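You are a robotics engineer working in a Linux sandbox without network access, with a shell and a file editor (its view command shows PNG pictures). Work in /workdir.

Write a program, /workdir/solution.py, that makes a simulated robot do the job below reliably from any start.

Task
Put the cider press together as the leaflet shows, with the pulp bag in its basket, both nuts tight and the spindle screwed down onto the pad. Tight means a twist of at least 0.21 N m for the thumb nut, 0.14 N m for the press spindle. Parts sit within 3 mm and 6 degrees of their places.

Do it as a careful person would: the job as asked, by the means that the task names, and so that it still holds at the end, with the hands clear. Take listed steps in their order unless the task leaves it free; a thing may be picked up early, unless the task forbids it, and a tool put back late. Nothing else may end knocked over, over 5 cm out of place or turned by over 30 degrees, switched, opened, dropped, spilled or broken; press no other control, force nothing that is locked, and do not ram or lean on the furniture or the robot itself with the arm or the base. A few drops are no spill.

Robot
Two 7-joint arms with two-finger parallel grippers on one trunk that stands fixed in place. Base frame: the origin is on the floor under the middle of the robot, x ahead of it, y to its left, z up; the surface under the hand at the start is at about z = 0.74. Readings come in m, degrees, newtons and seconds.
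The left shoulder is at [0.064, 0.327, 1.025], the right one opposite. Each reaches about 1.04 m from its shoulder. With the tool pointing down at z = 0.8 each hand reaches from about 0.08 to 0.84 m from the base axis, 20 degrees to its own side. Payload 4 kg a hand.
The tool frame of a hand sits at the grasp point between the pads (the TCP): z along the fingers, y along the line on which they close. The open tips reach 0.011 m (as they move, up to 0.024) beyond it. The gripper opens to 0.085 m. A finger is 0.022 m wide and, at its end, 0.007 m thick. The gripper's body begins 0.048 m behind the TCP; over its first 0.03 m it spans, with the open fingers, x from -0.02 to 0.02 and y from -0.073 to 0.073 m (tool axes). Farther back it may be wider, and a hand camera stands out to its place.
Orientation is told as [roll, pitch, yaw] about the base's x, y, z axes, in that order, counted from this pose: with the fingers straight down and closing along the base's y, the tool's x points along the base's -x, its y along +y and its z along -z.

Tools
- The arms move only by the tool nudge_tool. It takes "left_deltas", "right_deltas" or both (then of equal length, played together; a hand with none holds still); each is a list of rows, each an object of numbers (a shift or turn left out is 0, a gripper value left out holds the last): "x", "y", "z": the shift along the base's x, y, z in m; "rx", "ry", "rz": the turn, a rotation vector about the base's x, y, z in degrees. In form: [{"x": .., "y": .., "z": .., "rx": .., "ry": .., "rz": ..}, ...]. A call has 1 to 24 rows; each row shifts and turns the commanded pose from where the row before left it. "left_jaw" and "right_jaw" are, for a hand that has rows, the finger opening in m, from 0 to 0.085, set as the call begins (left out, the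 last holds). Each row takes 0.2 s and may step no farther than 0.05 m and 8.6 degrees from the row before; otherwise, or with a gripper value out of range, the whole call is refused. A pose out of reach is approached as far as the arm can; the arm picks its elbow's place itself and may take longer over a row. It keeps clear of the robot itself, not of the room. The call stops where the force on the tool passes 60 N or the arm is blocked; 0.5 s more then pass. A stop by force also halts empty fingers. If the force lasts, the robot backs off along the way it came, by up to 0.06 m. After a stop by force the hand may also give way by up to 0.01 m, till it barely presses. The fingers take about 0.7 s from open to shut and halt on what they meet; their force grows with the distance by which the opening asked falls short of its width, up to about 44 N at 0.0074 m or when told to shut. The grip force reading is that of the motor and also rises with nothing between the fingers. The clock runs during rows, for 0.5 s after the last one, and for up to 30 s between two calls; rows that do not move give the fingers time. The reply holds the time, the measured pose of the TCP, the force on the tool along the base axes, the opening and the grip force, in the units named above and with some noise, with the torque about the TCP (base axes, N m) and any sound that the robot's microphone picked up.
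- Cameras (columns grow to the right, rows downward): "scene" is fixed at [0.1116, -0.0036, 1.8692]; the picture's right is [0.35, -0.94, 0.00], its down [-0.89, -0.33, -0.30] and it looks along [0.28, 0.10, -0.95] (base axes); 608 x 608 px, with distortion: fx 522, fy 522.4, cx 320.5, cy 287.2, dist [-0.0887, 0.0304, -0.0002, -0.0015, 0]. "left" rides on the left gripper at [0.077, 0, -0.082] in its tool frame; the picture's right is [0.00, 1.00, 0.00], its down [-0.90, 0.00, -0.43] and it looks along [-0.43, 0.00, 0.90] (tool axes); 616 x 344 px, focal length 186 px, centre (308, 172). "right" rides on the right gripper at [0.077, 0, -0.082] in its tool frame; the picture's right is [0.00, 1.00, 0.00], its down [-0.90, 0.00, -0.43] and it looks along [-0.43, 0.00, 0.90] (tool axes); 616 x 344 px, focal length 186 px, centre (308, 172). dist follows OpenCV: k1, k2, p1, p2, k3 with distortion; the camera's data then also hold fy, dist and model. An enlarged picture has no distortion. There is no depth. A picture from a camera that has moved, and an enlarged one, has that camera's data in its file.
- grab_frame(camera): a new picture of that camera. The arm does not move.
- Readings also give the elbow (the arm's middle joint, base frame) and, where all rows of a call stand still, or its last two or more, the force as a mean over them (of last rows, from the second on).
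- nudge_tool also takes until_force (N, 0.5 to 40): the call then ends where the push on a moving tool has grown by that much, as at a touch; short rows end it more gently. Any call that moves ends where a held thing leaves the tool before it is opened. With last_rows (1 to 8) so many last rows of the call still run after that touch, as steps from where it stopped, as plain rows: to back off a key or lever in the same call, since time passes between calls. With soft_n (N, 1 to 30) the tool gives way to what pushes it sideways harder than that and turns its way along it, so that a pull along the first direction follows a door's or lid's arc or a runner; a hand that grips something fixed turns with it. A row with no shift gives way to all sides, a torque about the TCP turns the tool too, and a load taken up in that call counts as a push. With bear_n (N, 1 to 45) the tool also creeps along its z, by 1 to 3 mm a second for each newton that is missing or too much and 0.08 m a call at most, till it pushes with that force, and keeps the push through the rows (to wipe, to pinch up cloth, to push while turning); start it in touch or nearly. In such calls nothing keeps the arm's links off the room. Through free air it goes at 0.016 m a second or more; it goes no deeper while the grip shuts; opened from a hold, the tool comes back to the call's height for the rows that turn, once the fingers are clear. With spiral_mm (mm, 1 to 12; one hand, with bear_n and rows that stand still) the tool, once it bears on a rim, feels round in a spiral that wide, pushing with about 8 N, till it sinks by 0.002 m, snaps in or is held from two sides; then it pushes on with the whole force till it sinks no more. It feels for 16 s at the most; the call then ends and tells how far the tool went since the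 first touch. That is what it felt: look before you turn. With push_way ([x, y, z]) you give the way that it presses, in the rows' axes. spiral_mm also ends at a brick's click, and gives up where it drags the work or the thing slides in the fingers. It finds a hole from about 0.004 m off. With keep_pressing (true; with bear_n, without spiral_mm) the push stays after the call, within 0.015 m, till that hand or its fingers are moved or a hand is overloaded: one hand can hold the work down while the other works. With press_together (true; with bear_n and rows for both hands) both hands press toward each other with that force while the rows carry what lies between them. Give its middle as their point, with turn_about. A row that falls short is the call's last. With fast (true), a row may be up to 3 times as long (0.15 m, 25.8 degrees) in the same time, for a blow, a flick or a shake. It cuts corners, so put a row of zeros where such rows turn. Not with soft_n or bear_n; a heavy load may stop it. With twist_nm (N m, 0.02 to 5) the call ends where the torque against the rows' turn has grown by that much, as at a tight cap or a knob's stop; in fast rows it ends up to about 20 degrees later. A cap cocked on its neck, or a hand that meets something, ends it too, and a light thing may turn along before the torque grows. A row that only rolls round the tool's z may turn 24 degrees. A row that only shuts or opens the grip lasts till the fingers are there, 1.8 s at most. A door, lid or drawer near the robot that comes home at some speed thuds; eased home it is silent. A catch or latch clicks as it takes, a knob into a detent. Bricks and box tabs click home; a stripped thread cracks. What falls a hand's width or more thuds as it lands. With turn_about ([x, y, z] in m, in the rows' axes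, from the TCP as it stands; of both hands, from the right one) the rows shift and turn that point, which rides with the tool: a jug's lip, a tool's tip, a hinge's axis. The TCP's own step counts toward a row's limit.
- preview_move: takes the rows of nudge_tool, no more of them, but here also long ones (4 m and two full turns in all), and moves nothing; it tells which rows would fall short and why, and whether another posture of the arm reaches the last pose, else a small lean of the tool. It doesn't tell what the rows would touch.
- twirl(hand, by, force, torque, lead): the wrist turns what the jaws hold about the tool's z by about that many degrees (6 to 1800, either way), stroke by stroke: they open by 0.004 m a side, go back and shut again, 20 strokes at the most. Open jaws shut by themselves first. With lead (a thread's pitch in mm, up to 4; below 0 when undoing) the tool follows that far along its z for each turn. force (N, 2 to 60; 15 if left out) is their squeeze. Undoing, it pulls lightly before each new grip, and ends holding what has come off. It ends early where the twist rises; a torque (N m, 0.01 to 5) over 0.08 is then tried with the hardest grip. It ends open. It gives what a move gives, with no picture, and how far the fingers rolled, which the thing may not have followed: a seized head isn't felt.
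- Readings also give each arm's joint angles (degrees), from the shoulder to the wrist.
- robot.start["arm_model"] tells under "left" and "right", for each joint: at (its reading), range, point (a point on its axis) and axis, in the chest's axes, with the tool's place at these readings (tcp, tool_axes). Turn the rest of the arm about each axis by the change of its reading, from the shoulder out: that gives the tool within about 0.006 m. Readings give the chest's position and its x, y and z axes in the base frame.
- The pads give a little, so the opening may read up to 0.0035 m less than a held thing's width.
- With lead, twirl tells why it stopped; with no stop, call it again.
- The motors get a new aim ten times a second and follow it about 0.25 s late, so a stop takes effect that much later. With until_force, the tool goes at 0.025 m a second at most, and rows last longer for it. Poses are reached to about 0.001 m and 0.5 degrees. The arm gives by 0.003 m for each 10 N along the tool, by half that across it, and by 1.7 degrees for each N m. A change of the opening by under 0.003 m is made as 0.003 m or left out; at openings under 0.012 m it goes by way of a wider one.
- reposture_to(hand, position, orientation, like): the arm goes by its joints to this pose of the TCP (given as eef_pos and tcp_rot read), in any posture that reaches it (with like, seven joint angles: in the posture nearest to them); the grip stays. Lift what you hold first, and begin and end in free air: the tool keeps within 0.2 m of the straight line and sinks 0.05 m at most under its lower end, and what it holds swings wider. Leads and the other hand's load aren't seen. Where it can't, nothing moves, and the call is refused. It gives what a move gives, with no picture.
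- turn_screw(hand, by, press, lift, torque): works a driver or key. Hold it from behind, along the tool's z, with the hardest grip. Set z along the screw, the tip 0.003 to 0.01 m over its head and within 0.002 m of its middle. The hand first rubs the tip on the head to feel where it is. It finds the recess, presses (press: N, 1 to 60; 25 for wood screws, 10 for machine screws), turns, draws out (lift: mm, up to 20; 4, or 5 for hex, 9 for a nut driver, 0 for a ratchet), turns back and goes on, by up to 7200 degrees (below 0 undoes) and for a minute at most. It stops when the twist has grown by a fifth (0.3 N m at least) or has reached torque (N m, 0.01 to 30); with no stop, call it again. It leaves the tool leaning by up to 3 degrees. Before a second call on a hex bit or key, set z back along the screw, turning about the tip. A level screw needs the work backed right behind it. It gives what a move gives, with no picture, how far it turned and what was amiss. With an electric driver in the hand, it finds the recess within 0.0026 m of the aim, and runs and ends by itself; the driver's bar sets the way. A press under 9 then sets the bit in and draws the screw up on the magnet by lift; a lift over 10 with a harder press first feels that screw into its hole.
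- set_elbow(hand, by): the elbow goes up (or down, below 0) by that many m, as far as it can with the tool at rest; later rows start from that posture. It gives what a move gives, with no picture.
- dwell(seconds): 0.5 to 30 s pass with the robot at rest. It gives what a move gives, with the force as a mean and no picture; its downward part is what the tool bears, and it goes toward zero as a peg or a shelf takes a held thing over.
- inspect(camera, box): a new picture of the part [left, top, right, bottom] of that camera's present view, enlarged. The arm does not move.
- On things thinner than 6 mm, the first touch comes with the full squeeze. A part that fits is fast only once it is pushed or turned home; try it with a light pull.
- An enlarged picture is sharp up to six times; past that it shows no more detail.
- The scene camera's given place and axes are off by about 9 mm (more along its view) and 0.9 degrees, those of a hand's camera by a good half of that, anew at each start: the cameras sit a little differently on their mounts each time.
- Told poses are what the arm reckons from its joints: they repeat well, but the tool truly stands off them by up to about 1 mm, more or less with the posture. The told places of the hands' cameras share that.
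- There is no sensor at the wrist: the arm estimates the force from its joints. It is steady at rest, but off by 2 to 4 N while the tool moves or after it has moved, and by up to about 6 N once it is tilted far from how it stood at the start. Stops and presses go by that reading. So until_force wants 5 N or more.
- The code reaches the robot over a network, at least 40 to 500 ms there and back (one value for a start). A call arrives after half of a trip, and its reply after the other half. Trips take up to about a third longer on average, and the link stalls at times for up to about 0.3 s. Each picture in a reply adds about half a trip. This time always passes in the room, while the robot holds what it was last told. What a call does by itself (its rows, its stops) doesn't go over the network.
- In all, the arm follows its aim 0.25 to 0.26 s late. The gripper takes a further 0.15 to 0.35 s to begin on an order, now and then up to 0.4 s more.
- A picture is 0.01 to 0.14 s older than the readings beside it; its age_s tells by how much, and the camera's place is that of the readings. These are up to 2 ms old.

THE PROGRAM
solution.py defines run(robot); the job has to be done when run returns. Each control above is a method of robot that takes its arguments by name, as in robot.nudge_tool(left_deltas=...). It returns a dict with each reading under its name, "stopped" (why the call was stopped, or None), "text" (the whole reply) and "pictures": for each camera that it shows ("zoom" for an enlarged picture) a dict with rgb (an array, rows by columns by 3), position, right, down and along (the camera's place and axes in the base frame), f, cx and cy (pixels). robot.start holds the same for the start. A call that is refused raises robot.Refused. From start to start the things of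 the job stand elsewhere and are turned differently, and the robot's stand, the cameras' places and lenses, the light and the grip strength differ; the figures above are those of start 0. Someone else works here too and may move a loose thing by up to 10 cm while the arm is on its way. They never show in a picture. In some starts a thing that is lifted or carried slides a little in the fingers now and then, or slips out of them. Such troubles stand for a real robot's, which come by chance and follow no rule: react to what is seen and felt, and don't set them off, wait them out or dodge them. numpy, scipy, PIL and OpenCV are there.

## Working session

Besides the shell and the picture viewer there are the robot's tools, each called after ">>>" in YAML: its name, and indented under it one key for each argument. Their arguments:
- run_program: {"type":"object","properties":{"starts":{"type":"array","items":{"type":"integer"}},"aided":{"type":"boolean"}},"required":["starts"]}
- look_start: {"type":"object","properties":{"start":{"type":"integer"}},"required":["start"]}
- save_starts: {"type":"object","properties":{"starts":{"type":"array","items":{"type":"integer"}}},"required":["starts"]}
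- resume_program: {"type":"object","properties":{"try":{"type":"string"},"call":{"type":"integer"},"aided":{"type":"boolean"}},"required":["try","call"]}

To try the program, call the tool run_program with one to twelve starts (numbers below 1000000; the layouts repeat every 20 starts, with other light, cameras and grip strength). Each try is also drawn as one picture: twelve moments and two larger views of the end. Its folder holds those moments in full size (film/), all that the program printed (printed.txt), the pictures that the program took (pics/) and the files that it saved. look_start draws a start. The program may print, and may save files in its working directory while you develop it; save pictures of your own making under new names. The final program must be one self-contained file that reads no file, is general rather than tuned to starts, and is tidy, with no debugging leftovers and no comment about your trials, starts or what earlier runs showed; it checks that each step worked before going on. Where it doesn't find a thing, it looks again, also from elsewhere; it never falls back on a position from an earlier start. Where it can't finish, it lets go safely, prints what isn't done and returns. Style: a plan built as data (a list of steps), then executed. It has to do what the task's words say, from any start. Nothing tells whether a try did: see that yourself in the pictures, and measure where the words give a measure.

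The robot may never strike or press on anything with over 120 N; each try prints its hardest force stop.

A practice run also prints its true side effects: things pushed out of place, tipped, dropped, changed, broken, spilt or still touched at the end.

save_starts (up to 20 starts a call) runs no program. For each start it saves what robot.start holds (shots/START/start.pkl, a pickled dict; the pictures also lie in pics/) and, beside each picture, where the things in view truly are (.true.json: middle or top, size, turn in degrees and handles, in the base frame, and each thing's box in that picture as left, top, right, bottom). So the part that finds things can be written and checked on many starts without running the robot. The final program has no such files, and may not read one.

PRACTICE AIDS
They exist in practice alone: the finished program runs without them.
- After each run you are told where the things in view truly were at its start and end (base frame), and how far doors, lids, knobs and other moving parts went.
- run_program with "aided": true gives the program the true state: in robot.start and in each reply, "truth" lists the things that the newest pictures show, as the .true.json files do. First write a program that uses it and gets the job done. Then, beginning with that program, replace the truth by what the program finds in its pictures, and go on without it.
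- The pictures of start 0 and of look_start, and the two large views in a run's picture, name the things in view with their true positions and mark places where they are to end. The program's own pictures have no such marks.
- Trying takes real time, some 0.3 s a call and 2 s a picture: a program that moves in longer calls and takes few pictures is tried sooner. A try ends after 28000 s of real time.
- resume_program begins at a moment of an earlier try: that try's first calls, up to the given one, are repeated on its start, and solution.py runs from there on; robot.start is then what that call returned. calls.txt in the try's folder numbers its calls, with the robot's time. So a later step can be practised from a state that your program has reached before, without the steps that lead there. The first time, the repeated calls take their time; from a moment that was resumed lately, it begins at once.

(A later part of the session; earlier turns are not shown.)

```bash
cd /workdir && sed -n 140,671p src/f_work.py
```

```text
            pads.append(arm.picture(window))
        mount_by_pads(pads)
        base = self.scene.search(BASE, views)
        if base is None:
            raise Setback("the press base is not to be seen")
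        middle, round_views = apply(base, [0, 0, 0.05]), []
        for yaw in (30, 130, 215, 300):
            if arm.face(middle, 0.33, arm.bearing(base) + arm.sign * yaw):
                round_views.append(arm.picture(arm.window_on(apply(base, BASE.shape.corners() * [0.9, 0.9, 0.6]))))
        if len(round_views) < 2:
            raise Setback(f"the {arm.side} camera cannot get round the press base")
        base = mount_by_turns(round_views, [refine(BASE, base, [view], (), 12)[0] for view in round_views])
        if fit(BASE.shape, base, round_views + views[-1:], (3, 3, 1, 0, 0, 1), pad_views=pads,
               widths=(4, 3, 3, 2, 2, 1.5, 1.2, 1.2, 1.2))[1] < 0.45:
            raise Setback(f"the {arm.side} camera's views do not agree")
        arm.calibrated = True

    def survey(self):
        """Calibrate the cameras and find all that is on the table; each time from another viewpoint."""
        scene, viewpoint = self.scene, next(self.scans)
        scene.things.clear()
        self.clear_hands()
        for arm in self.arms:
            arm.align()
        for arm in self.arms:
            views = self.scan(arm, *viewpoint)
            if not arm.calibrated:
                self.calibrate(arm, views)
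            self.views += views
        for kind, count in INVENTORY:
            while len(scene.of(kind)) < count and scene.add(kind, self.views):
                pass
            if len(scene.of(kind)) < count and kind is not APPLE:
                raise Setback(f"no {kind.name} is to be seen")
        self.outline = cv2.convexHull(np.float32([t.pose[:2, 3] for t in scene.things if t.kind is not APPLE]))
        scene.surveyed = True

    def look_round(self, arm, thing, distance, radius):
        """Pictures of a thing and what is round it, from two sides, or three if it may have fallen."""
        self.make_room(arm)
        middle, views = middle_of(thing.kind, thing.pose), []
        middle[2] = middle[2] if thing.on else min(middle[2], TABLE + 0.05)
        square = middle + np.array([(-1, -1, 0), (-1, 1, 0), (1, -1, 0), (1, 1, 0)]) * radius
        for yaw, pitch in ((120, 0), (230, 0), (310, 12), (50, 12), (180, 12)):
            heading = arm.bearing(thing.pose) + arm.sign * yaw
            if len(views) < 2 + thing.disturbed and arm.face(middle, distance, heading, pitch):
                views.append(arm.picture(arm.window_on(square)))
        return views

    def locate(self, thing, views):
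        """Find a thing in these views, near where it was."""
        scene = self.scene
        root, *others = scene.supports(thing)
        pose = scene.search(root.kind, views, Grid.about(root.pose, 0.27), [root, *scene.carried_by(root)],
                            root.pose, root.disturbed)
        if pose is None:
            raise Missing(root)
        scene.move(root, pose)
        for other in others:
            self.relocate(other, views, 3)

    def relocate(self, thing, views, span):
        """Correct the pose of a thing that cannot be far off."""
        yaws = range(0, 180, 10) if thing.place and thing.kind is SPINDLE else (0,)
        pose, share = max((refine(thing.kind, thing.pose @ frame(yaw=yaw), views, self.scene.solids(thing), span)
                           for yaw in yaws), key=lambda found: found[1])
        if share < thing.kind.sure - 0.1 * (thing.kind is BAG):     # the basket hides most of the bag
            raise Missing(thing)
        self.scene.move(thing, pose)

    def check_hold(self, arm, view):
        """See how the thing sits in the fingers: it may have slid down, tilted or rolled."""
        kind, pose, best = arm.held.kind, view.tool @ arm.hold, 0.0
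        axes = frame(apply(view.tool, UP * (reach_of_tips(arm.opening) - arm.grip.depth / 2000)), yaw=yaw_of(view.tool))
        shifts, tilts, rolls = (starts if kind.play[k] > 1 else (0,) for k, starts in
                                ((0, (0, -2, 2)), (4, (0, -4, 4, -8, 8)), (5, range(-24, 25, 8))))
        for slide, shift, tilt, roll in itertools.product((0, 3, 6, 9, 12, -3), shifts, tilts, rolls):
            start = nudged(pose, axes, np.array([shift, 0, -slide, 0, tilt, 0])) @ frame(yaw=roll)
            found, share = fit(kind.shape, start, [view], kind.play, axes)
            change = inverse(axes) @ found @ inverse(pose) @ axes
            cost = np.abs(np.r_[1000 * change[:3, 3], rotvec(change[:3, :3])]) @ [0.015, 0, 0.004, 0.015, 0.025, 0.003]
            if share * (1 - cost) > best:
                arm.hold, best = inverse(view.tool) @ found, share * (1 - cost)

    # ------------------------------------------------------------ choosing

    def landings(self, arm, thing, place, hold, opening):
        """Tool poses that bring a thing to its place, best first."""
        room = self.scene.room(thing)
        tools = [entry @ inverse(hold) for entry in place.entries(self.seat(place))]
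        tools = [t for t in tools if t[2, 2] < 0 and lean_of(t) <= place.lean]
        tools = [t for t in tools if abs(t[2, 1]) < min(abs(other[2, 1]) for other in tools) + 0.1]
        wrist = -arm.sign * place.thread.stroke / 2 if place.thread else 20
        dots = np.concatenate([*hand_dots(opening), apply(hold, thing.kind.dots)])
        for tool in sorted(tools, key=lambda t: abs(arm.wrist_at(t) - wrist)):
            turns = swung(tool, tool @ hold, np.linspace(0, -place.thread.stroke, 7)) if place.thread else [tool]
            path = [room.above(viewpoint, dots) for viewpoint in place.viewpoints(tool)]
            path += [*turns, drawn_back(turns[-1]), raised(drawn_back(turns[-1]), 0.05)]
            if min(room.gap(room.near, pose, hand_dots(opening)[1]) for pose in path) > 0.004 and arm.reaches(path):
                yield tool

    def landing(self, arm, place):
        """The best tool pose that brings what the arm holds to a place, or None."""
        tools = itertools.islice(self.landings(arm, arm.held, place, arm.hold, arm.grip.opening / 1000), 4)
        return min(tools, key=lambda tool: not arm.route(arm.above(raised(tool, place.lead + 0.015))), default=None)

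    def approaches(self, arm, thing, near=None):
        """Grips and tool poses that have room at a thing, best first, each with a key that its turned likes share."""
        kind, room, options = thing.kind, self.scene.room(thing, thing.on), []
        turns, grips = kind.turns() if level(thing.pose) else [np.eye(4)], kind.rest_at(thing.pose).grips
        if thing.cramped:
            spares = grips if level(thing.pose) else [grip for rest in kind.rests for grip in rest.grips]
            grips = grips + [like for grip in spares for like in grip.likes()]
        floor = floor_under(kind, thing.pose)
        for (rank, grip), spin, side in itertools.product(enumerate(grips), turns, (1, -1)):
            height = apply(thing.pose @ spin, np.array(grip.point) / 1000)[2]
            for order, pitch in enumerate(grip.pitches):
                tool = gripping(grip, thing.pose @ spin, floor, side, pitch)
                failures = sum(unlikeness(tool, other) < 20 for other in self.failed_grasps)
                cost = 60 * ((order + 1) // 2) + 10 * rank + abs(arm.wrist_at(tool) - 20) + 150 * failures
                cost += 300 * abs(tool[2, 1]) - 15000 * height * upright(thing.pose)
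                if (near is not None or failures < 2) and abs(tool[2, 1]) < 0.72:
                    options.append((cost if near is None else unlikeness(tool, near), grip, tool, (rank, side, pitch)))
        options.sort(key=lambda option: option[0])
        return ((grip, tool, key) for _, grip, tool, key in options if room.admits(tool, grip.opening / 1000))

    def grasp_for(self, arm, thing, place, near=None):
        """The best way for this arm to take a thing and bring it to a place, or None; if given, near a tool pose."""
        lands = {}
        for grip, tool, key in self.approaches(arm, thing, near):
            if key not in lands:
                hold = inverse(tool) @ thing.pose
                lands[key] = any(True for _ in self.landings(arm, thing, place, hold, grip.opening / 1000))
            if lands[key] and arm.reaches([raised(tool, 0.06), tool]):
                return Grasp(arm, grip, tool, place)
        return None

    def direct_grasp(self, thing, place):
        """A grasp that brings a thing to its place, or that stands it up; None if there is none."""
        arms = self.nearest_arms(thing)
        ways = [(arm, place) for arm in arms] + [(arms[0], stage) for stage in self.stand_ups(thing, arms[0])]
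        return next(filter(None, (self.grasp_for(arm, thing, stage) for arm, stage in ways)), None)

    def staged_grasp(self, thing, place):
        """A grasp that moves a thing to where there is a direct one; None if there is none."""
        arms = [arm for arm in self.nearest_arms(thing) if any(self.approaches(arm, thing))]
        grasps = (self.grasp_for(arm, thing, stage) for arm in arms for stage in self.stages(thing, place, arm))
        return next(filter(None, grasps), None)

    def choose(self, thing, place):
        """A direct grasp if there is room for a firm one, else a staged one."""
        ways = (self.staged_grasp, self.direct_grasp) if thing.cramped else (self.direct_grasp, self.staged_grasp)
        grasp = next(filter(None, (way(thing, place) for way in ways)), None)
        if grasp is None:
            raise Awkward(thing)
        return grasp

    def among_parts(self, point):
        """Whether a point is over that part of the table where things were found."""
        return cv2.pointPolygonTest(self.outline, tuple(point[:2]), False) > 0

    def spots(self, thing, rest, arm, yaws=YAWS):
        """Poses of a rest in the roomiest parts of the table, turned by these yaws."""
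        room = self.scene.room(thing)
        points = np.array(list(filter(self.among_parts, room.grid.points(0)[::10, ::10].reshape(-1, 3))))
        rest = shifted(rest.pose, UP * TABLE - middle_of(thing.kind, rest.pose) * [1, 1, 0])
        radius = np.linalg.norm(apply(rest, thing.kind.dots)[:, :2], axis=1).max()
        points = points[room.grid.read(room.free, points) > radius + 0.02]
        for _ in range(6):
            if not len(points):
                return
            stretch = np.abs(np.linalg.norm(points[:, :2] - arm.shoulder[:2], axis=1) - 0.42)
            way = np.abs(points[:, 1] - thing.pose[1, 3])
            point = points[np.argmax(room.grid.read(room.free, points).clip(0, 0.13) - 0.3 * stretch - 0.05 * way)]
            points = points[np.linalg.norm(points - point, axis=1) > 0.1]
            yield from (frame(point, yaw=yaw) @ rest for yaw in yaws)

    def stand_ups(self, thing, arm):
        """Places where a thing can be stood up, or laid on its side if it is upside down."""
        kind = thing.kind
        if upright(thing.pose) and not thing.held:
            return []
        if kind is SPINDLE:
            return [RACK_HOLE]
        if thing.pose[2, 2] < -0.9:
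            return [on_table(kind, pose) for pose in self.spots(thing, kind.upsets[0], arm)]
        return [on_table(kind, pose, True) for pose in self.spots(thing, kind.rests[0], arm, (0,))]

    def stages(self, thing, place, arm):
        """Places on the table from which a thing could be taken better."""
        yaws = YAWS if thing.kind.period == 180 or not level(thing.pose) else (0,)
        for pose in self.spots(thing, thing.kind.rest_at(thing.pose), arm, yaws):
            thing.held = True
            better = self.direct_grasp(Thing(thing.kind, pose), place)
            thing.held = False
            if better:
                yield on_table(thing.kind, pose)

    def ways_out(self, thing):
        """Level directions in which a thing can slide away from its neighbours; first the new, roomy and sideways."""
        room, dots = self.scene.room(thing), apply(thing.pose, thing.kind.dots)
        middle, ways = dots.mean(0), {}
        for way in (turn([0, 0, heading]) @ X_AXIS for heading in range(0, 360, 15)):
            sunk = [np.mean(dots[:, 2] + 0.003 < room.grid.read(room.tight, dots + way * s)) for s in STROKE]
            if max(sunk) <= sunk[0] + 0.02 and (self.among_parts(middle + way * STROKE[-1]) or way[0] > 0):
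                cost = sum(way @ other > 0.7 for other in thing.drags) + 0.05 * abs(way @ thing.pose[:3, 2])
                ways[cost - room.grid.read(room.free, dots + way * STROKE[-1]).mean()] = way
        return [ways[cost] for cost in sorted(ways)]

    def drags(self, thing):
        """Arms, with strokes that begin with the shut fingers on top of a thing and lead along such a way."""
        room, top = self.scene.room(thing), self.scene.room().tight
        dots = apply(thing.pose, thing.kind.shape.dots(0.006))
        points = [dot for dot in dots if dot[2] > room.grid.read(top, dot) - 0.003]
        points = sorted(points, key=lambda point: math.dist(point[:2], dots.mean(0)[:2]))[:30:6]
        for way, point, pitch, yaw in itertools.product(self.ways_out(thing), points, (0, 20, -20, 40, -40), YAWS):
            tool = tool_pose(point, yaw, pitch)
            lowest = apply(tool, [math.copysign(0.011, -tool[2, 0]) * bool(pitch), 0, reach_of_tips(0)])
            stroke = [shifted(tool, point - lowest + way * s) for s in STROKE]
            if all(room.admits(raised(pose, -0.004), 0.0) for pose in stroke):
                yield from ((arm, stroke) for arm in self.nearest_arms(thing)
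                            if arm.reaches([arm.above(stroke[0], 0.0), *stroke]))

    # ------------------------------------------------------------ handling

    def take(self, thing, place):
        """Take hold of a thing; gives the grasp, which tells where it goes."""
        grasp = self.choose(thing, place)
        for _ in range(4):
            arm, opening, before = grasp.arm, grasp.grip.opening / 1000, thing.pose
            self.failed_grasps.append(grasp.tool)
            self.make_room(arm)
            if thing.on or upright(thing.pose) and not thing.disturbed:
                arm.travel(arm.above(raised(grasp.tool, grasp.grip.depth / 1000 + 0.04), opening), opening)
                self.locate(thing, [arm.picture()])
            else:
                self.locate(thing, self.look_round(arm, thing, 0.22, 0.03 + thing.kind.shape.high.max() * 0.6))
            if apart(before, thing.pose) < 0.012:
                grasp = self.grasp_for(arm, thing, grasp.place, grasp.tool)
                if grasp:
                    self.close_on(thing, grasp)
                    return grasp
            grasp = self.choose(thing, place)
        raise Setback(f"the {thing.kind.name} does not keep still")

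    def close_on(self, thing, grasp):
        """Go down to a thing and grip it."""
        arm, grip, tool = grasp.arm, grasp.grip, grasp.tool
        mouth = shifted(tool, unit(UP - tool[2, 1] * tool[:3, 1]) * (grip.depth / 1000 + 0.008))
        if apart(arm.aim, mouth) > 0.015 or np.linalg.norm(arm.error(mouth)[1]) > 6:
            arm.travel(arm.above(mouth, grip.opening / 1000), grip.opening / 1000)
        arm.glide(at_height(mouth, arm.aim[2, 3]), grip.opening / 1000)
        touched = arm.feel(mouth, step=0.005) or arm.feel(tool)
        if touched and arm.pose[2, 3] - tool[2, 3] > 0.0025:
            arm.rise(0.02)
            raise Setback(f"the fingers met something on their way to the {thing.kind.name}")
        arm.settle(raised(tool, 0.001 * touched))
        arm.jaws(0.0)
        if abs(arm.opening + 0.001 - grip.width / 1000) > 0.004:
            arm.jaws(grip.opening / 1000)
            arm.rise(0.02)
            raise Missing(thing)
        hold = inverse(arm.pose) @ thing.pose
        hold[1, 3] -= apply(inverse(arm.pose) @ tool, [0, 0, 0])[1]
        arm.held, arm.hold, arm.grip, arm.held_width = thing, hold, grip, arm.opening
        thing.beds, thing.drags = ((thing.on, thing.pose),), ()
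        thing.held, thing.disturbed, thing.cramped, thing.on, thing.arm = True, True, False, None, arm
        self.failed_grasps.clear()

    def line_up(self, arm, place, tool):
        """Hold the thing over its place and look at both; gives the corrected pose for the tool."""
        thing, supports = arm.held, self.scene.supports(self.support(place))
        sights = [(t.kind.shape, t.pose) for t in supports] + [(place.mark, self.seat(place))] * bool(place.mark)
        pictures = []
        for viewpoint in place.viewpoints(tool):
            arm.travel(arm.above(viewpoint))
            pictures.append([arm.look_at(*sight) for sight in [(thing.kind.shape, thing.pose), *sights]])
        (first, second), *views = zip(*pictures)
        self.check_hold(arm, second.shared_with(first))
        for support, its_views in zip(supports, views):
            self.relocate(support, its_views, 5)
        seat = self.seat(place)
        if place.mark:
            seen = sweep(place.mark, seat, views[-1], (3, 3, 0, 0, 0, 0))
            seen, share = fit(place.mark, seen, views[-1], (2, 2, 0, 0, 0, 0 if place.any_turn else 1))
            seat = seen if share > 0.4 else seat
        return most_like([entry @ inverse(arm.hold) for entry in place.entries(seat)], tool)

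    def lower(self, arm, place, tool, search):
        """Bring the held thing down to where it is let go; True if it got there."""
        arm.glide(at_height(tool, arm.aim[2, 3]))
        mouth = raised(tool, place.lead + 0.005)
        if not arm.feel(mouth, step=0.005):
            arm.settle(mouth)
            arm.feel(raised(arm.aim, -place.lead - 0.011), force=10, step=0.0025)
        if search and 0.001 < arm.pose[2, 3] - tool[2, 3] < place.lead + 0.003:
            arm.play([arm.aim] * 2, bear_n=10, spiral_mm=3, push_way=[0, 0, -1])
            arm.aim = arm.pose
        return -0.008 < arm.pose[2, 3] - tool[2, 3] < place.slack

    def catch_thread(self, arm, place):
        """Turn the held thing under a light push; True if it then holds against a pull."""
        thing = arm.held
        top = thing.kind.shape.high * UP
        axis, tops = frame(apply(thing.pose, top)), [apply(thing.pose, top)]
        for _ in range(3):
            arm.play(swung(arm.aim, axis, np.linspace(0, -place.thread.stroke / 3, 13)[1:]), bear_n=5)
            arm.aim = at_height(arm.aim, arm.pose[2, 3])
            tops.append(apply(thing.pose, top))
        caught = frame(np.r_[np.mean(tops, 0)[:2], thing.pose[2, 3]], yaw=yaw_of(thing.pose))
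        arm.glide(raised(arm.aim, 0.002))
        if not arm.feel(raised(arm.aim, place.lead + 0.006), force=7, step=0.001):
            return False
        thing.pose = caught
        return True

    def let_go(self, arm, on=None):
        """Open the fingers and take the hand off a thing."""
        thing, arm.held = arm.held, None
        thing.held, thing.on = False, on
        if not level(thing.pose):
            thing.pose = lying(thing.kind, thing.pose)
        arm.jaws(arm.grip.opening / 1000)
        if apart(arm.aim, drawn_back(arm.aim)):
            arm.glide(drawn_back(arm.aim), step=0.01)
        arm.rise(arm.grip.depth / 1000 + 0.035)

    def put(self, arm, place):
        """Set the held thing down at a place."""
        thing, tool = arm.held, self.landing(arm, place)
        if tool is None:
            raise Setback(f"the {thing.kind.name} cannot be brought to its place like this")
        thing.beds += ((self.support(place), tool @ arm.hold),) * bool(place.on)
        for attempt, (x, y) in enumerate(place.aims):
            tool = self.line_up(arm, place, tool)
            if self.lower(arm, place, tool @ frame([x, y, 0]), place.search and attempt > 0):
                if not place.thread or self.catch_thread(arm, place):
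                    return self.let_go(arm, self.support(place))
            arm.rise(0.01)
        raise Setback(f"the {thing.kind.name} does not go into its place")

    def fetch(self, thing, place):
        """Get a thing into a hand in such a way that it can go to its place; gives that arm."""
        for arm in self.arms:
            if arm.held is thing:
                return arm
        for _ in range(5):
            grasp = self.take(thing, place)
            grasp.arm.rise(0.03)
            if grasp.place is place:
                return grasp.arm
            self.put(grasp.arm, grasp.place)
            grasp.arm.go_home()
        raise Setback(f"the {thing.kind.name} cannot be taken the right way")

    def centre(self, thing, place):
        """Shift a thing that is down but off the middle of its place, without lifting it."""
        arm = self.take(thing, place).arm
        shift = (self.seat(place) - arm.pose @ arm.hold)[:3, 3] * [1, 1, 0]
        arm.feel(shifted(arm.aim, shift), step=0.001)
        self.let_go(arm, self.support(place))

    def sits(self, thing, place, views):
        """Whether these views show a thing where it belongs; one that is barely there is put right once."""
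        blockers = self.scene.solids(thing)
        seat = most_like(place.entries(self.seat(place)), thing.pose)
        thing.pose, share = refine(thing.kind, seat, views, blockers, 4)
        askew, its_share = tipped(thing.kind, thing.pose, views, blockers)
        if share < 0.35 and its_share < 0.28:
            raise Missing(thing)
        if its_share > share and (lean_of(askew) > 3 or askew[2, 3] - seat[2, 3] > 0.003):
            thing.pose = askew
            return False
        return apart(thing.pose, seat) < (0.002 if thing.misfits < 2 else 0.003)

    def touch_top(self, arm, thing, yaw):
        """Feel with shut fingers how high a thing stands."""
        tool = tool_pose(apply(thing.pose, thing.kind.shape.high * UP) + UP * reach_of_tips(0), yaw)
        arm.travel(arm.above(raised(tool, 0.012), 0.0), 0.0)
        if not arm.feel(raised(tool, -0.012), force=6, step=0.002):
            raise Missing(thing)
        thing.pose = raised(thing.pose, arm.pose[2, 3] - tool[2, 3])
        arm.glide(raised(arm.aim, 0.008))

    # ------------------------------------------------------------ the steps

    def fit_part(self, place):
        """Bring a part to its place, or onto the start of its thread, unless it has fallen into place."""
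        loose = [t for t in self.scene.of(place.kind) if t.place is None]
        thing = min(loose, key=lambda t: (t.arm is None, apart(t.pose, self.seat(place))))
        there = thing.on is self.support(place)
        if not (there and (place.thread or self.sits(thing, place, self.look_round(thing.arm, thing, 0.22, 0.08)))):
            if there and place.sways and thing.pose[2, 3] < self.seat(place)[2, 3] + 0.001:
                self.centre(thing, place)
            else:
                self.put(self.fetch(thing, place), place)
            if not (place.thread or self.sits(thing, place, [thing.arm.look_at(thing.kind.shape, thing.pose)])):
                thing.misfits += 1
                raise Setback(f"the {thing.kind.name} does not sit right")
        thing.place = place

    def tighten(self, place):
        """Run a part down its thread, till it is felt to be down and has twice resisted the twist."""
        if not any(t.place is place for t in self.scene.things):
            self.fit_part(place)
        thing, thread = next(t for t in self.scene.things if t.place is place), place.thread
        arm, grip, resisted = thing.arm, thing.kind.grip, False
        yaw = arm.bearing(thing.pose) + 260
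        self.make_room(arm)
        for _ in range(12):
            self.touch_top(arm, thing, yaw)
            height = thing.pose[2, 3] - self.seat(place)[2, 3]
            top = apply(thing.pose, thing.kind.shape.high * UP)
            tool = tool_pose(top + UP * (reach_of_tips(grip.width / 1000) - thread.depth), yaw)
            arm.jaws(grip.opening / 1000)
            if height < -0.0025 or arm.feel(tool):
                raise Missing(thing)
            arm.settle(tool)
            down, again = height < 0.002, resisted
            if down and thread.bar:
                resisted = arm.crank()
            elif down and again:
                resisted = arm.wrench()
            else:
                resisted = arm.twirl(thread)
                thing.pose = raised(thing.pose, arm.pose[2, 3] - tool[2, 3])
            arm.jaws(max(arm.opening, grip.opening / 1000))
            arm.glide(at_height(arm.aim, tool[2, 3] + thread.depth + 0.012))
            if down and again and resisted:
                return arm.rise(0.02)
        raise Setback(f"the {thing.kind.name} does not get tight")

    def clear_hands(self):
        """Send both arms aside."""
        for arm in self.arms:
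            arm.go_home()

    # ------------------------------------------------------------ setbacks

    def seek(self, thing):
        """Look for a thing that is not where it was: on what it stood on, round about, then all over the table."""
        scene = self.scene
        root, *others = scene.supports(thing)
        arms = [arm for arm in self.arms if arm.held] or self.nearest_arms(root)
        but, fallen = [root, *scene.carried_by(root)], root.disturbed
        views = self.look_round(arms[0], root, 0.36, 0.22)
        pose = scene.search(root.kind, views, Grid.about(root.pose, 0.3), but, root.pose if others else None, fallen)
        if pose is None:
            viewpoint = next(self.scans)
            views = [view for arm in arms[::-1] for view in self.scan(arm, *viewpoint)]
            pose = scene.search(root.kind, views, but=but, fallen=fallen)
        if pose is None:
            root.disturbed = bool(root.kind.grip)
            raise Missing(root)
        scene.move(root, pose)
        for other in others:
            try:
                self.relocate(other, self.look_round(arms[0], other, 0.22, 0.08), 8)
            except Missing:
                if other.place and not other.place.thread:
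                    raise
                other.on, other.place, other.disturbed = None, None, True
                return self.seek(other)

    def drag(self, thing):
        """Draw a thing into the open under the shut fingers, if there is a way to."""
        for arm, stroke in itertools.islice(self.drags(thing), 1):
            thing.drags += (unit((stroke[-1] - stroke[0])[:3, 3]),)
            self.make_room(arm)
            arm.travel(arm.above(raised(stroke[0], 0.03), 0.0), 0.0)
            thing.disturbed = True
            arm.feel(raised(stroke[0], -0.004), force=6, step=0.003)
            end = at_height(stroke[-1], arm.aim[2, 3])
            arm.play(between(arm.aim, end, step=0.004), bear_n=5, push_way=[0, 0, -1])
            arm.aim = arm.pose
            arm.rise(0.04)

    def park(self, arm):
        """Set down what the arm holds, so that it can be taken anew."""
        thing = arm.held
        spots = [on_table(thing.kind, pose) for rest in thing.kind.upsets for pose in self.spots(thing, rest, arm)]
        for place in spots + self.stand_ups(thing, arm):
            if self.landing(arm, place) is not None:
                return self.put(arm, place)

    def recover(self, setback):
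        """Get back to a state from which a step can be tried again."""
        if isinstance(setback, Dropped):
            thing = setback.thing
            beds = [bed for bed in thing.beds if apart(bed[1], thing.pose) < 0.025]
            thing.on, thing.pose = beds[0] if beds else (None, thing.pose)
            thing.arm.jaws(thing.arm.grip.opening / 1000)
        for arm in self.arms:
            arm.aim = arm.pose
            arm.rise()
        if isinstance(setback, Awkward):
            if setback.thing.cramped and not setback.thing.on:
                self.drag(setback.thing)
            setback.thing.cramped = True
        if isinstance(setback, Missing):
            return self.seek(setback.thing)
        for arm in self.arms:
            if arm.held:
                self.park(arm)

    def perform(self, step):
        """Do a step, trying again after setbacks."""
        setback, patience = None, 8.0
        while patience > 0:
            try:
                if setback:
                    self.recover(setback)
                return step.action(self, *step.details)
            except (Setback, self.robot.Refused) as new:
                setback = new
                patience -= getattr(setback, "cost", Setback.cost)
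                print(f"{step.text}: {setback}")
        raise setback

    def give_up(self):
        """Put down what the hands hold and take them away."""
        for arm in self.arms:
            with contextlib.suppress(Setback, self.robot.Refused):
                if arm.held:
                    self.recover(None)
            with contextlib.suppress(Setback, self.robot.Refused):
                if arm.held:
                    arm.feel(at_height(arm.aim, TABLE))
                    self.let_go(arm)
            with contextlib.suppress(Setback, self.robot.Refused):
                arm.go_home()
```

```bash
cd /workdir && cat src/g_plan.py src/z_main.py dbg.py; sed -n 110,357p src/e_arm.py
```

```text
# ---------------------------------------------------------------- the plan

@dataclasses.dataclass
class Step:
    """One line of the plan: a method of Job and what it is given."""
    text: str
    action: callable
    details: tuple = ()


def fitting(text, kind, on, seat, **options):
    """The step that sets a part down at its place."""
    return Step(text, Job.fit_part, (Place(kind, on, seat, **options),))


def screwing(name, kind, on, seat, **options):
    """The two steps that screw a part home."""
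    details = (Place(kind, on, seat, lean=9, any_turn=True, **options),)
    return Step(f"start {name} on its thread", Job.fit_part, details), Step(f"tighten {name}", Job.tighten, details)


ROUND_ABOUT = ((0, 0), (0.0015, 0), (-0.0015, 0), (0, 0.0013), (0, -0.0013))
POCKETS = [frame(yaw=22.5 + 45 * k) @ frame([0.054, 0, 0.004], yaw=90) for k in range(8)]
ON_STUD = dict(lead=0.003, slack=0.005, search=True, mark=studs_shape([0], 0, 10),
               stands=((-0.02, 0.012, 0), (-0.014, -0.004, 0)),
               thread=Thread(pitch=1.25, length=0.0075, depth=0.0105, torque=0.4))
PLAN = [
    Step("find the parts", Job.survey),
    fitting("set the pocket ring round the boss", RING, BASE, frame([0, 0, 0.036]), lead=0.006, search=True),
    *[fitting(f"stand stave {number} in its pocket", STAVE, RING, pocket, lead=0.02, slack=0.006, aims=ROUND_ABOUT)
      for number, pocket in enumerate(POCKETS, 1)],
    fitting("set the top hoop on the staves", HOOP, RING, frame([0, 0, 0.078]), lead=0.018, slack=0.009, sways=True),
    fitting("put the pulp bag in the basket", BAG, BASE, frame([0, 0, 0.042]), lead=0.09, slack=0.005),
    fitting("lay the pressing plate on the bag", PLATE, BASE, frame([0, 0, 0.108]), lead=0.03),
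    fitting("set the pressure pad on the plate", PAD, PLATE, frame([0, 0, 0.024]), lead=0.007, aims=ROUND_ABOUT),
    fitting("lay the cross beam over the studs", BEAM, BASE, frame([0, 0, 0.156]), lead=0.025, search=True,
            mark=studs_shape([-POST, POST], 2, 26), stands=((0.025, 0.045, 0), (0.015, -0.045, 0))),
    *screwing("the first thumb nut", NUT, BEAM, frame([POST / 1000, 0, 0.016]), **ON_STUD),
    *screwing("the second thumb nut", NUT, BEAM, frame([-POST / 1000, 0, 0.016]), **ON_STUD),
    *screwing("the spindle", SPINDLE, BEAM, frame([0, 0, -0.0078]), lead=0.006, slack=0.005, aims=ROUND_ABOUT,
              thread=Thread(pitch=4, length=0.0178, depth=0.0048, torque=0.2, bar=True)),
    Step("take the hands away", Job.clear_hands),
]

def run(robot):
    """Carry out the plan; where a step cannot be done, let go safely and tell what is left."""
    job = Job(robot)
    for done, step in enumerate(PLAN):
        try:
            job.perform(step)
        except Exception as reason:
            print(f"Stopped: {reason}. Not done: " + "; ".join(step.text for step in PLAN[done:]))
            return job.give_up()
    print("The press is put together.")

# ---- development harness
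import pickle, time as _time, traceback, base64, zlib
np.set_printoptions(suppress=True, linewidth=200, precision=4)
_print = print
def log(*a):
    with open('log.txt', 'a') as f: f.write(' '.join(str(x) for x in a).replace('array', '') + '\n')
def print(*a): log('PRINT', *a); _print(*a)
PICS = []; STATE = {'n': 0, 'truth': None, 'job': None}
def short(v):
    if isinstance(v, list) and v and isinstance(v[0], dict):
        return f"{len(v)}r" + str([round(sum(r.get(k, 0) for r in v) * m, 1) for k, m in (('x', 1e3), ('y', 1e3), ('z', 1e3), ('rx', 1), ('ry', 1), ('rz', 1))]).replace(' ', '')
    return round(v, 4) if isinstance(v, float) else v
class Spy:
    def __init__(s, robot): s.r = robot; s.start = robot.start; s.Refused = robot.Refused; STATE['truth'] = robot.start.get('truth')
    def __getattr__(s, name):
        def call(**k):
            r = getattr(s.r, name)(**k); STATE['n'] += 1
            if r.get('truth'): STATE['truth'] = r['truth']
            h = k.get('hand') or k.get('camera') or ('left' if 'left_deltas' in k else 'right')
            t = f"  #{STATE['n']} {name[:6]} {h[0]} " + ' '.join(f"{a.replace(h + '_', '')}={short(v)}" for a, v in k.items() if a not in ('hand', 'camera', 'like', 'position', 'orientation'))
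            if h + '_eef_pos' in r:
                arm = [a for a in STATE['job'].arms if a.side == h][0]
                R = Rotation.from_euler('xyz', r[h + '_tcp_rot'], degrees=True).as_matrix() @ TOOL_DOWN
                t += f" t={r['time_s']} p={(1e3 * (r[h + '_eef_pos'] - arm.offset)).round(1)} e={(1e3 * (r[h + '_eef_pos'] - arm.offset - arm.aim[:3, 3])).round(1)}{rotvec(R @ arm.aim[:3, :3].T).round(1)} F={np.round(r[h + '_ft_force']).astype(int)} Tz={r[h + '_wrist_torque'][2]} w={r[h + '_gripper_width'] * 1e3:.1f} q={np.round(r[h + '_joint angles']).astype(int)}"
                extra = (r['text'].split('chest axes')[-1] + '\n').split('\n', 1)[-1]
                extra = ' | '.join(l for l in extra.split('\n') if l.strip() and not l.startswith('truth') and l != r['stopped'])[:400]
                if r['stopped'] or extra: t += f" STOP={(r['stopped'] or '').replace('the force on the tool changed by as much as was asked', 'felt').split('; the commanded')[0][:140]} {extra}"
            log(' '.join(t.split()).replace('[ ', '['))
            return r
        return call
def d6(a, b):
    D = inverse(a) @ b
    return np.r_[1e3 * D[:3, 3], rotvec(D[:3, :3])].round(1)
def true_of(thing):
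    T = [t for t in STATE['truth'] or [] if t['name'] == thing.kind.name and 'centre' in t]
    if not T: return ''
    c = apply(thing.pose, thing.kind.shape.corners().mean(0) * ([1, 1, 1] if thing.kind is BASE else UP)); t = min(T, key=lambda t: np.linalg.norm(t['centre'] - c))
    return f"true-est {(1e3 * (t['centre'] - c)).round(1)} yaw {wrap(t['yaw'] - yaw_of(thing.pose), thing.kind.period or 1):.1f} tilt {t.get('tilt')} c {t['centre']}"
def after(cls, name, fn):
    old = getattr(cls, name)
    def new(s, *a, **k):
        t0 = _time.process_time(); pre = fn.pre(s, *a, **k) if hasattr(fn, 'pre') else None
        r = old(s, *a, **k); fn(s, r, pre, _time.process_time() - t0, *a, **k); return r
    setattr(cls, name, new)
def _pic(s, v, pre, dt, *a, **k):
    PICS.append(dict(n=STATE['n'], hand=s.side, jpg=cv2.imencode('.png', v.rgb)[1], f=v.f, centre=v.centre, told=v.told, mount=s.mount.copy(), w=s.opening, held=s.held and (s.held.kind.name, s.hold),
                     things=[(t.kind.name, t.pose.copy(), t.held) for t in s.scene.things], truth=STATE['truth']))
after(Arm, 'picture', _pic)
after(Arm, 'align', lambda s, r, pre, dt: log('ALIGN', s.side, (1e3 * s.offset).round(2), (1e3 * s.lever).round(2)))
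after(Job, 'calibrate', lambda s, r, pre, dt, arm, v: log('CAL', arm.side, d6(np.eye(4), arm.mount), np.round(rotvec(arm.mount[:3, :3]), 2), f'{dt:.1f}s'))
after(Job, 'survey', lambda s, r, pre, dt: [log('FOUND', t.kind.name, t.pose[:3, 3].round(3), round(yaw_of(t.pose)), round(lean_of(t.pose)), true_of(t)) for t in s.scene.things if t.kind is not STAVE])
def _loc(s, r, pre, dt, t, v): log('LOCATE', t.kind.name, d6(pre, t.pose), true_of(t), f'{dt:.1f}s')
_loc.pre = lambda s, t, v: t.pose
after(Job, 'locate', _loc)
def _hold(s, r, pre, dt, arm, v): log('HOLD', f'{dt:.1f}s', d6(np.eye(4), frame([0, 0, -0.018]) @ arm.hold @ inverse(pre) @ frame([0, 0, 0.018])), true_of(Thing(arm.held.kind, v.tool @ arm.hold)), 'PRIOR', true_of(Thing(arm.held.kind, v.tool @ pre)).split(' tilt')[0])
_hold.pre = lambda s, arm, v: arm.hold
after(Job, 'check_hold', _hold)
after(Job, 'choose', lambda s, g, pre, dt, t, p: log('CHOOSE', t.kind.name, g.arm.side, g.grip.point, 'yaw', round(yaw_of(g.tool)), 'lean', round(lean_of(g.tool)), 'final' if g.place is p else ('stage', s.seat(g.place)[:3, 3], round(lean_of(s.seat(g.place)))), f'{dt:.1f}s'))
after(Job, 'lower', lambda s, r, pre, dt, arm, p, tool, *a: log('LOWER', r, (1e3 * (arm.pose[:3, 3] - tool[:3, 3])).round(1)))
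after(Job, 'sits', lambda s, r, pre, dt, t, p, v: log('CONFIRM', t.kind.name, r, d6(most_like(p.entries(s.seat(p)), t.pose), t.pose), true_of(t)))
after(Job, 'catch_thread', lambda s, r, pre, dt, arm, p: log('THREAD', r, (1e3 * (arm.held.pose[:3, 3] - s.seat(p)[:3, 3])).round(1)))
after(Job, 'touch_top', lambda s, r, pre, dt, arm, t, y: log('TOUCH', round(1e3 * (t.pose[2, 3] - s.seat(t.place)[2, 3]), 1)))
after(Job, 'seek', lambda s, r, pre, dt, t: log('SEEK', t.kind.name, t.pose[:3, 3].round(3), round(yaw_of(t.pose)), round(lean_of(t.pose)), true_of(t)))
def _lu(s, r, pre, dt, arm, p, tool): log('LINEUP', d6(tool, r), f'{dt:.1f}s')
after(Job, 'line_up', _lu)
_fit = fit
def fit(shape, pose, views, doubt, *a, **k):
    p, sh = _fit(shape, pose, views, doubt, *a, **k)
    if STATE.get('verbose') and (any(shape is t.mark for t in TARGETS + [RACK_HOLE] if t) or k.get('widths', (0,))[0] == 8): log('   fit', 'tip' if 'widths' in k else 'mark', d6(pose, p), round(sh, 2))
    if k.get('pad_views'): log('   calfit', round(sh, 2))
    return p, sh
_refine = refine
def refine(kind, pose, views, *a, **k):
    p, sh = _refine(kind, pose, views, *a, **k)
    if STATE.get('verbose') and kind is not RACK: log('   refine', kind.name, d6(pose, p), round(sh, 2))
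    return p, sh
_guesses = guesses
def guesses(kind, rest, floor, *a):
    for g in _guesses(kind, rest, floor, *a):
        if STATE.get('verbose') and kind is not RACK and (rest is not kind.rests[0] or floor > TABLE or kind.upsets): log('   guess', kind.name, kind.rests.index(rest), round(g[0], 2), g[1][:3, 3].round(3))
        yield g
KINDS = {k.name: k for k in list(globals().values()) if isinstance(k, Kind)}
TARGETS = [s.details[0] if s.details else None for s in PLAN]
def snapshot(job, k):
    T = job.scene.things
    return dict(k=k, n=STATE['n'], fence=job.scene.fence, outline=job.outline, start=STATE['start'],
                things=[(t.kind.name, t.pose, T.index(t.on) if t.on else None, TARGETS.index(t.place) if t.place else None, job.arms.index(t.arm) if t.arm else None) for t in T],
                arms=[dict(mount=a.mount.copy(), offset=a.offset, lever=a.lever, aim=a.aim) for a in job.arms])
RESUME = None; SNAPS = {}; LAST = 99; SKIP = False
_init = Job.__init__
def _new_init(job, spy):
    snap = STATE['snap'] = RESUME and pickle.loads(zlib.decompress(base64.b64decode(RESUME)))
    now = spy.start
    if snap: spy.start = snap['start']
    STATE['start'] = {k: v for k, v in spy.start.items() if k not in ('pictures', 'truth', 'text')}
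    STATE['start']['pictures'] = {h: {**spy.start['pictures'][h], 'rgb': np.zeros((9, 9, 3), np.uint8)} for h in ('left', 'right')}
    _init(job, spy); STATE['job'] = job
    if snap:
        STATE['n'] = snap['n']; job.scene.fence = snap['fence']; job.outline = snap['outline']
        job.scene.things = [Thing(KINDS[t[0]], t[1]) for t in snap['things']]
        for t, d in zip(job.scene.things, snap['things']):
            t.on = None if d[2] is None else job.scene.things[d[2]]
            t.place = None if d[3] is None else TARGETS[d[3]]; t.arm = None if d[4] is None else job.arms[d[4]]; t.disturbed = bool(t.arm)
        job.scene.surveyed = True
        for a, d in zip(job.arms, snap['arms']):
            a.mount[:] = d['mount']; a.offset = d['offset']; a.lever = d['lever']; a.aim = d['aim']
        r = now if 'left_eef_pos' in now else spy.dwell(seconds=0.5)
        for a in job.arms:
            a.note(r)
            if snap.get('sync'): a.aim = a.pose
Job.__init__ = _new_init
_perform = Job.perform
def _new_perform(job, step):
    k = [s is step for s in PLAN].index(True)
    if STATE['snap'] and k < STATE['snap']['k'] or k > LAST: return
    if k: SNAPS[k] = snapshot(job, k); STATE['verbose'] = True
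    if k == LAST: return extra(job)
    if SKIP and step.action is Job.tighten: return
    log('STEP', k, step.text, 'after call', STATE['n'], 'cpu', round(_time.process_time()))
    try: _perform(job, step)
    except Exception:
        log(traceback.format_exc()); raise
Job.perform = _new_perform
_run = run
def run(robot):
    try: _run(Spy(robot))
    except Exception:
        log(traceback.format_exc()); _print(traceback.format_exc()[-600:])
    pickle.dump(dict(pics=PICS, snaps=SNAPS), open('log.pkl', 'wb'))
def extra(job): pass
            points = self.forward(joints)[1]
            forearm = np.linspace(points[3], points[5], 6)
            if abs(points[3, 1]) > room.fence - 0.08 or room.gap(room.vast, np.eye(4), forearm) < 0.06:
                return False
        return True


class Arm:
    """One arm with its hand and camera."""

    def __init__(self, robot, side, scene):
        self.robot, self.side, self.scene = robot, side, scene
        self.sign = 1 if side == "left" else -1
        start = robot.start
        chest = frame(start["chest position"], np.array(start["chest axes"]).T)
        self.linkage = Linkage(start["arm_model"][side], chest)
        self.shoulder = self.linkage.points[1]
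        self.home = tool_pose([0.42, 0.45 * self.sign, 1.08], 90 * self.sign)
        self.home_joints = self.linkage.solve(self.home, [-35, 12, -25, 88, 5, 80, 100], -25, 60)
        self.mount, self.calibrated = np.eye(4), False
        self.offset, self.lever = np.zeros(3), np.zeros(3)
        self.held, self.hold, self.grip, self.held_width = None, None, None, 0.0
        self.note(start)
        self.aim = self.pose

    def note(self, reply):
        """Take in the readings of a reply."""
        def reading(name):
            return np.array(reply[f"{self.side}_{name}"])
        rotation = Rotation.from_euler("xyz", reading("tcp_rot"), degrees=True).as_matrix() @ TOOL_DOWN
        self.pose = frame(reading("eef_pos") - self.offset, rotation)
        self.joints, self.opening = reading("joint angles"), float(reading("gripper_width"))
        self.reply = reply
        if self.held:
            self.held.pose = self.pose @ self.hold
            if self.opening < self.held_width - 0.004:
                lost, self.held = self.held, None
                lost.held = False
                self.aim = self.pose
                raise Dropped(lost)

    def error(self, goal):
        """The shift (m) and the turn (degrees) that are missing to a pose."""
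        return goal[:3, 3] - self.pose[:3, 3], rotvec(goal[:3, :3] @ self.pose[:3, :3].T)

    def play(self, path, opening=None, **options):
        """Run along these poses; False if the arm was stopped or fell short."""
        if opening is not None and not self.held:
            options[self.side + "_jaw"] = float(opening)
        for first in range(0, len(path), 24):
            rows = []
            for pose in path[first:first + 24]:
                step = np.r_[pose[:3, 3] - self.aim[:3, 3], rotvec(pose[:3, :3] @ self.aim[:3, :3].T)]
                rows.append(dict(zip(("x", "y", "z", "rx", "ry", "rz"), step.tolist())))
                self.aim = pose
            self.note(self.robot.nudge_tool(**{self.side + "_deltas": rows}, **options))
            shift, spin = self.error(self.aim)
            if self.reply["stopped"] or np.linalg.norm(shift) > 0.012 or np.linalg.norm(spin) > 4:
                self.aim = self.pose
                return False
        return True

    def glide(self, goal, opening=None, step=0.02):
        """Go straight to a pose through free air."""
        if not self.play(between(self.aim, goal, step=step), opening):
            raise Setback(f"the {self.side} arm was held up")

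    def settle(self, goal):
        """Take out what is left of the error to a pose."""
        for count in range(4):
            shift, spin = self.error(goal)
            slack = 1 + count / 3
            if np.linalg.norm(shift * [1, 1, 0.4]) < 0.0004 * slack and np.linalg.norm(spin) < 0.35 * slack:
                return
            self.glide(frame(self.aim[:3, 3] + 0.8 * shift, turn(0.8 * spin) @ self.aim[:3, :3]))

    def feel(self, goal, force=8, step=0.004, **options):
        """Go straight toward a pose until something is touched; True if something was."""
        return not self.play(between(self.aim, goal, step=step), until_force=force, **options)

    def jaws(self, opening):
        """Open or shut the fingers while the hand stays."""
        self.play([self.aim], opening)

    def twirl(self, thread):
        """Turn what stands between the fingers down its thread, two turns at the most; True if it resists."""
        self.note(self.robot.twirl(hand=self.side, by=720, force=15, torque=thread.torque, lead=thread.pitch))
        self.aim = self.pose
        return bool(self.reply["stopped"])

    def twist(self, angle):
        """Turn the hand slowly, by this angle at the most; True if it meets a firm twist."""
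        self.play([self.aim @ frame(yaw=yaw) for yaw in range(2, angle + 1, 2)], twist_nm=FIRM_TWIST)
        return "torque grew" in (self.reply["stopped"] or "")

    def wrench(self):
        """Turn what stands between the fingers a little with the hardest grip; True if it resists."""
        self.jaws(0.0)
        return self.twist(48)

    def crank(self):
        """Go down beside a spindle's bar and push it round with open fingers; True if it resists."""
        top = self.aim
        for yaw in (0, -75):
            self.glide(top @ frame(yaw=yaw), 0.052)
            if not self.feel(raised(self.aim, -0.016)):
                resisted = self.twist(192)
                clear = self.aim @ frame(yaw=-10)
                self.play(between(self.aim, clear))     # ends early where the bar springs off a finger
                self.glide(clear)
                return resisted
            self.glide(at_height(self.aim, top[2, 3]))
        return False

    def dots(self, opening):
        """Points on the hand and on what it holds."""
        load = [apply(self.hold, self.held.kind.dots)] if self.held else []
        return np.concatenate([*hand_dots(round(opening, 3)), *load])

    def route(self, goal, opening=0.0):
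        """A path to a pose over all that is in the way, or None; what the hand holds is kept low."""
        start, room = self.aim, self.scene.room()
        dots = self.dots(self.opening if self.held else max(self.opening, opening))
        ends = np.array([start[2, 3], goal[2, 3]])
        wrist = self.joints[6] + self.wrist_turn(start, goal)
        for laps in (n for n in (0, 1, -1) if abs(wrist - 360 * self.sign * n) < 200):
            across = [start, *between(start, goal, laps, 0.03)]
            least = maximum_filter1d([room.least_height(pose, dots) for pose in across], 3)
            least[[0, -1]] = np.maximum(least[[0, -1]], ends)
            slopes = 0.035 * np.abs(np.arange(len(across)) - np.arange(len(across))[:, None])
            floors = [ends.min(), np.linspace(*ends, len(across)), ends.max() + 0.05, ends.max() + 0.12]
            for floor in floors if self.held else floors[1:] + floors[:1]:
                heights = (np.maximum(least, floor) - slopes).max(1)
                over = [at_height(pose, z) for pose, z in zip(across, heights)]
                path = (between(start, over[0], step=0.025) * bool(heights[0] > ends[0]) + over[1:]
                        + between(over[-1], goal, step=0.025) * bool(heights[-1] > ends[1]))
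                if self.linkage.follows(path, self.joints, self.linkage.limits, room):
                    return path
        return None

    def wrist_turn(self, start, goal):
        """About how far the last joint turns on the short way from one pose to another."""
        return self.sign * (wrap(self.bearing(goal) - self.bearing(start)) - spin_of(start, goal))

    def wrist_at(self, pose):
        """About where the last joint stands at a pose."""
        return wrap(self.home_joints[6] + self.wrist_turn(self.home, pose))

    def reaches(self, path):
        """Whether the arm can follow these poses in its usual posture, with room to spare."""
        if not all(map(self.linkage.spans, path)):
            return False
        laps = round(((self.home_joints[6] - self.wrist_at(path[0])) * self.sign - spin_of(self.home, path[0])) / 360)
        joints = self.home_joints
        for pose in between(self.home, path[0], laps, 0.15, 30):
            joints = self.linkage.solve(pose, joints)
            if joints is None:
                return False
        return self.linkage.follows(path, joints, self.linkage.easy, self.scene.room())

    def bearing(self, pose):
        """The direction from the shoulder to a pose."""
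        return math.degrees(math.atan2(*(pose[:3, 3] - self.shoulder)[1::-1]))

    def travel(self, goal, opening=None):
        """Go to a pose, clear of the things on the table."""
        self.tuck_in()
        path = self.route(goal, opening or 0.0)
        if path is None:
            self.go_home()
            path = self.route(goal, opening or 0.0)
        if path is None:
            raise Setback(f"the {self.side} arm finds no way")
        if not self.play(path, opening):
            raise Setback(f"the {self.side} arm was held up")

    def rise(self, least=0.0):
        """Lift the hand straight up, clear of what is round it."""
        self.play(between(self.aim, self.above(raised(self.aim, least)), step=0.015))
        if np.linalg.norm(self.error(self.aim)[0]) > 0.0013:
            self.aim = self.pose

    def above(self, pose, opening=None):
        """A pose, raised till the hand is well clear there."""
        return self.scene.room().above(pose, self.dots(self.opening if opening is None else opening))

    def tuck_in(self):
        """Swing the elbow up if it has strayed far out to the side."""
        for _ in range(3):
            if abs(self.reply[self.side + "_elbow"][1]) > self.scene.fence - 0.08:
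                self.note(self.robot.set_elbow(hand=self.side, by=0.07))

    def go_home(self):
        """Go aside, and into the usual posture."""
        self.tuck_in()
        lifted = at_height(self.aim, max(self.aim[2, 3], self.home[2, 3]))
        self.play(self.route(self.home) or between(self.aim, lifted, step=0.025))
        count = math.ceil((np.abs(self.joints - self.home_joints).max() - 12) / 50)
        for joints in np.linspace(self.joints, self.home_joints, count + 1)[1:]:
            pose = self.linkage.forward(joints)[0]
            position = at_height(pose, max(pose[2, 3], self.home[2, 3]))[:3, 3] + self.offset
            angles = Rotation.from_matrix(pose[:3, :3] @ TOOL_DOWN).as_euler("xyz", degrees=True)
            self.note(self.robot.reposture_to(hand=self.side, position=position.tolist(), orientation=angles.tolist(),
                                              like=joints.tolist()))
            self.aim = self.pose
            if self.reply["stopped"]:
                raise Setback(f"the {self.side} arm was held up")

    def window_on(self, points):
        """The part of the camera's view that holds these points."""
        local = apply(inverse(self.pose @ MOUNT @ self.mount), points)
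        pixels = (local[:, :2] / local[:, 2:].clip(0.01) * FOCAL + FULL_VIEW / 2).clip(0, FULL_VIEW)
        half = FULL_VIEW / 2 * ((np.ptp(pixels, axis=0) + 20) / FULL_VIEW).max().clip(1 / 5, 1)
        middle = ((pixels.min(0) + pixels.max(0)) / 2).clip(half, FULL_VIEW - half)
        return [*(middle - half), *(middle + half)]

    def picture(self, window=(0, 0, *FULL_VIEW)):
        """A picture of a part of the camera's view."""
        reply = self.robot.inspect(camera=self.side, box=[round(edge) for edge in window])
        load = [(self.held.kind.shape, self.hold)] if self.held else []
        return View(reply["pictures"]["zoom"], self.mount, self.opening, load, self.lever)

    def align(self):
        """Close the gap between the readings and the camera's told place; a part of it turns with the hand."""
        gaps = []
        for yaw in (180, 0):
            self.travel(self.home @ frame(yaw=yaw), 0.085)
            self.jaws(0.085)
            gaps.append(self.pose[:3, 3] - self.picture().tool[:3, 3])
        fixed = np.mean(gaps, 0) * [1, 1, 0]
        self.offset, self.lever = self.offset + fixed, self.lever + (gaps[-1] - fixed) @ self.pose[:3, :3]
        self.aim, self.pose = shifted(self.aim, -fixed), shifted(self.pose, -fixed)

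    def look_at(self, shape, pose):
        """A close picture of a shape, with room for it to be a little off."""
        corners = apply(pose, shape.corners())
        return self.picture(self.window_on(np.concatenate([corners + shift for shift in (0.005, -0.005)])))

    def face(self, point, distance, yaw, best_pitch=0):
        """Bring the camera to look at a point; False if it cannot get there."""
        for pitch in dict.fromkeys((best_pitch, 0, 12, 24, -12, -24, 36, -36)):
            pose = tool_pose([0, 0, 0], yaw, pitch)
            pose = shifted(pose, point - apply(pose @ MOUNT, turn([12, 0, 0]) @ UP * distance))
            if self.above(pose, 0.085)[2, 3] <= pose[2, 3] + 0.002 and self.route(pose, 0.085):
                self.travel(pose, 0.085)
                return True
        return False
```

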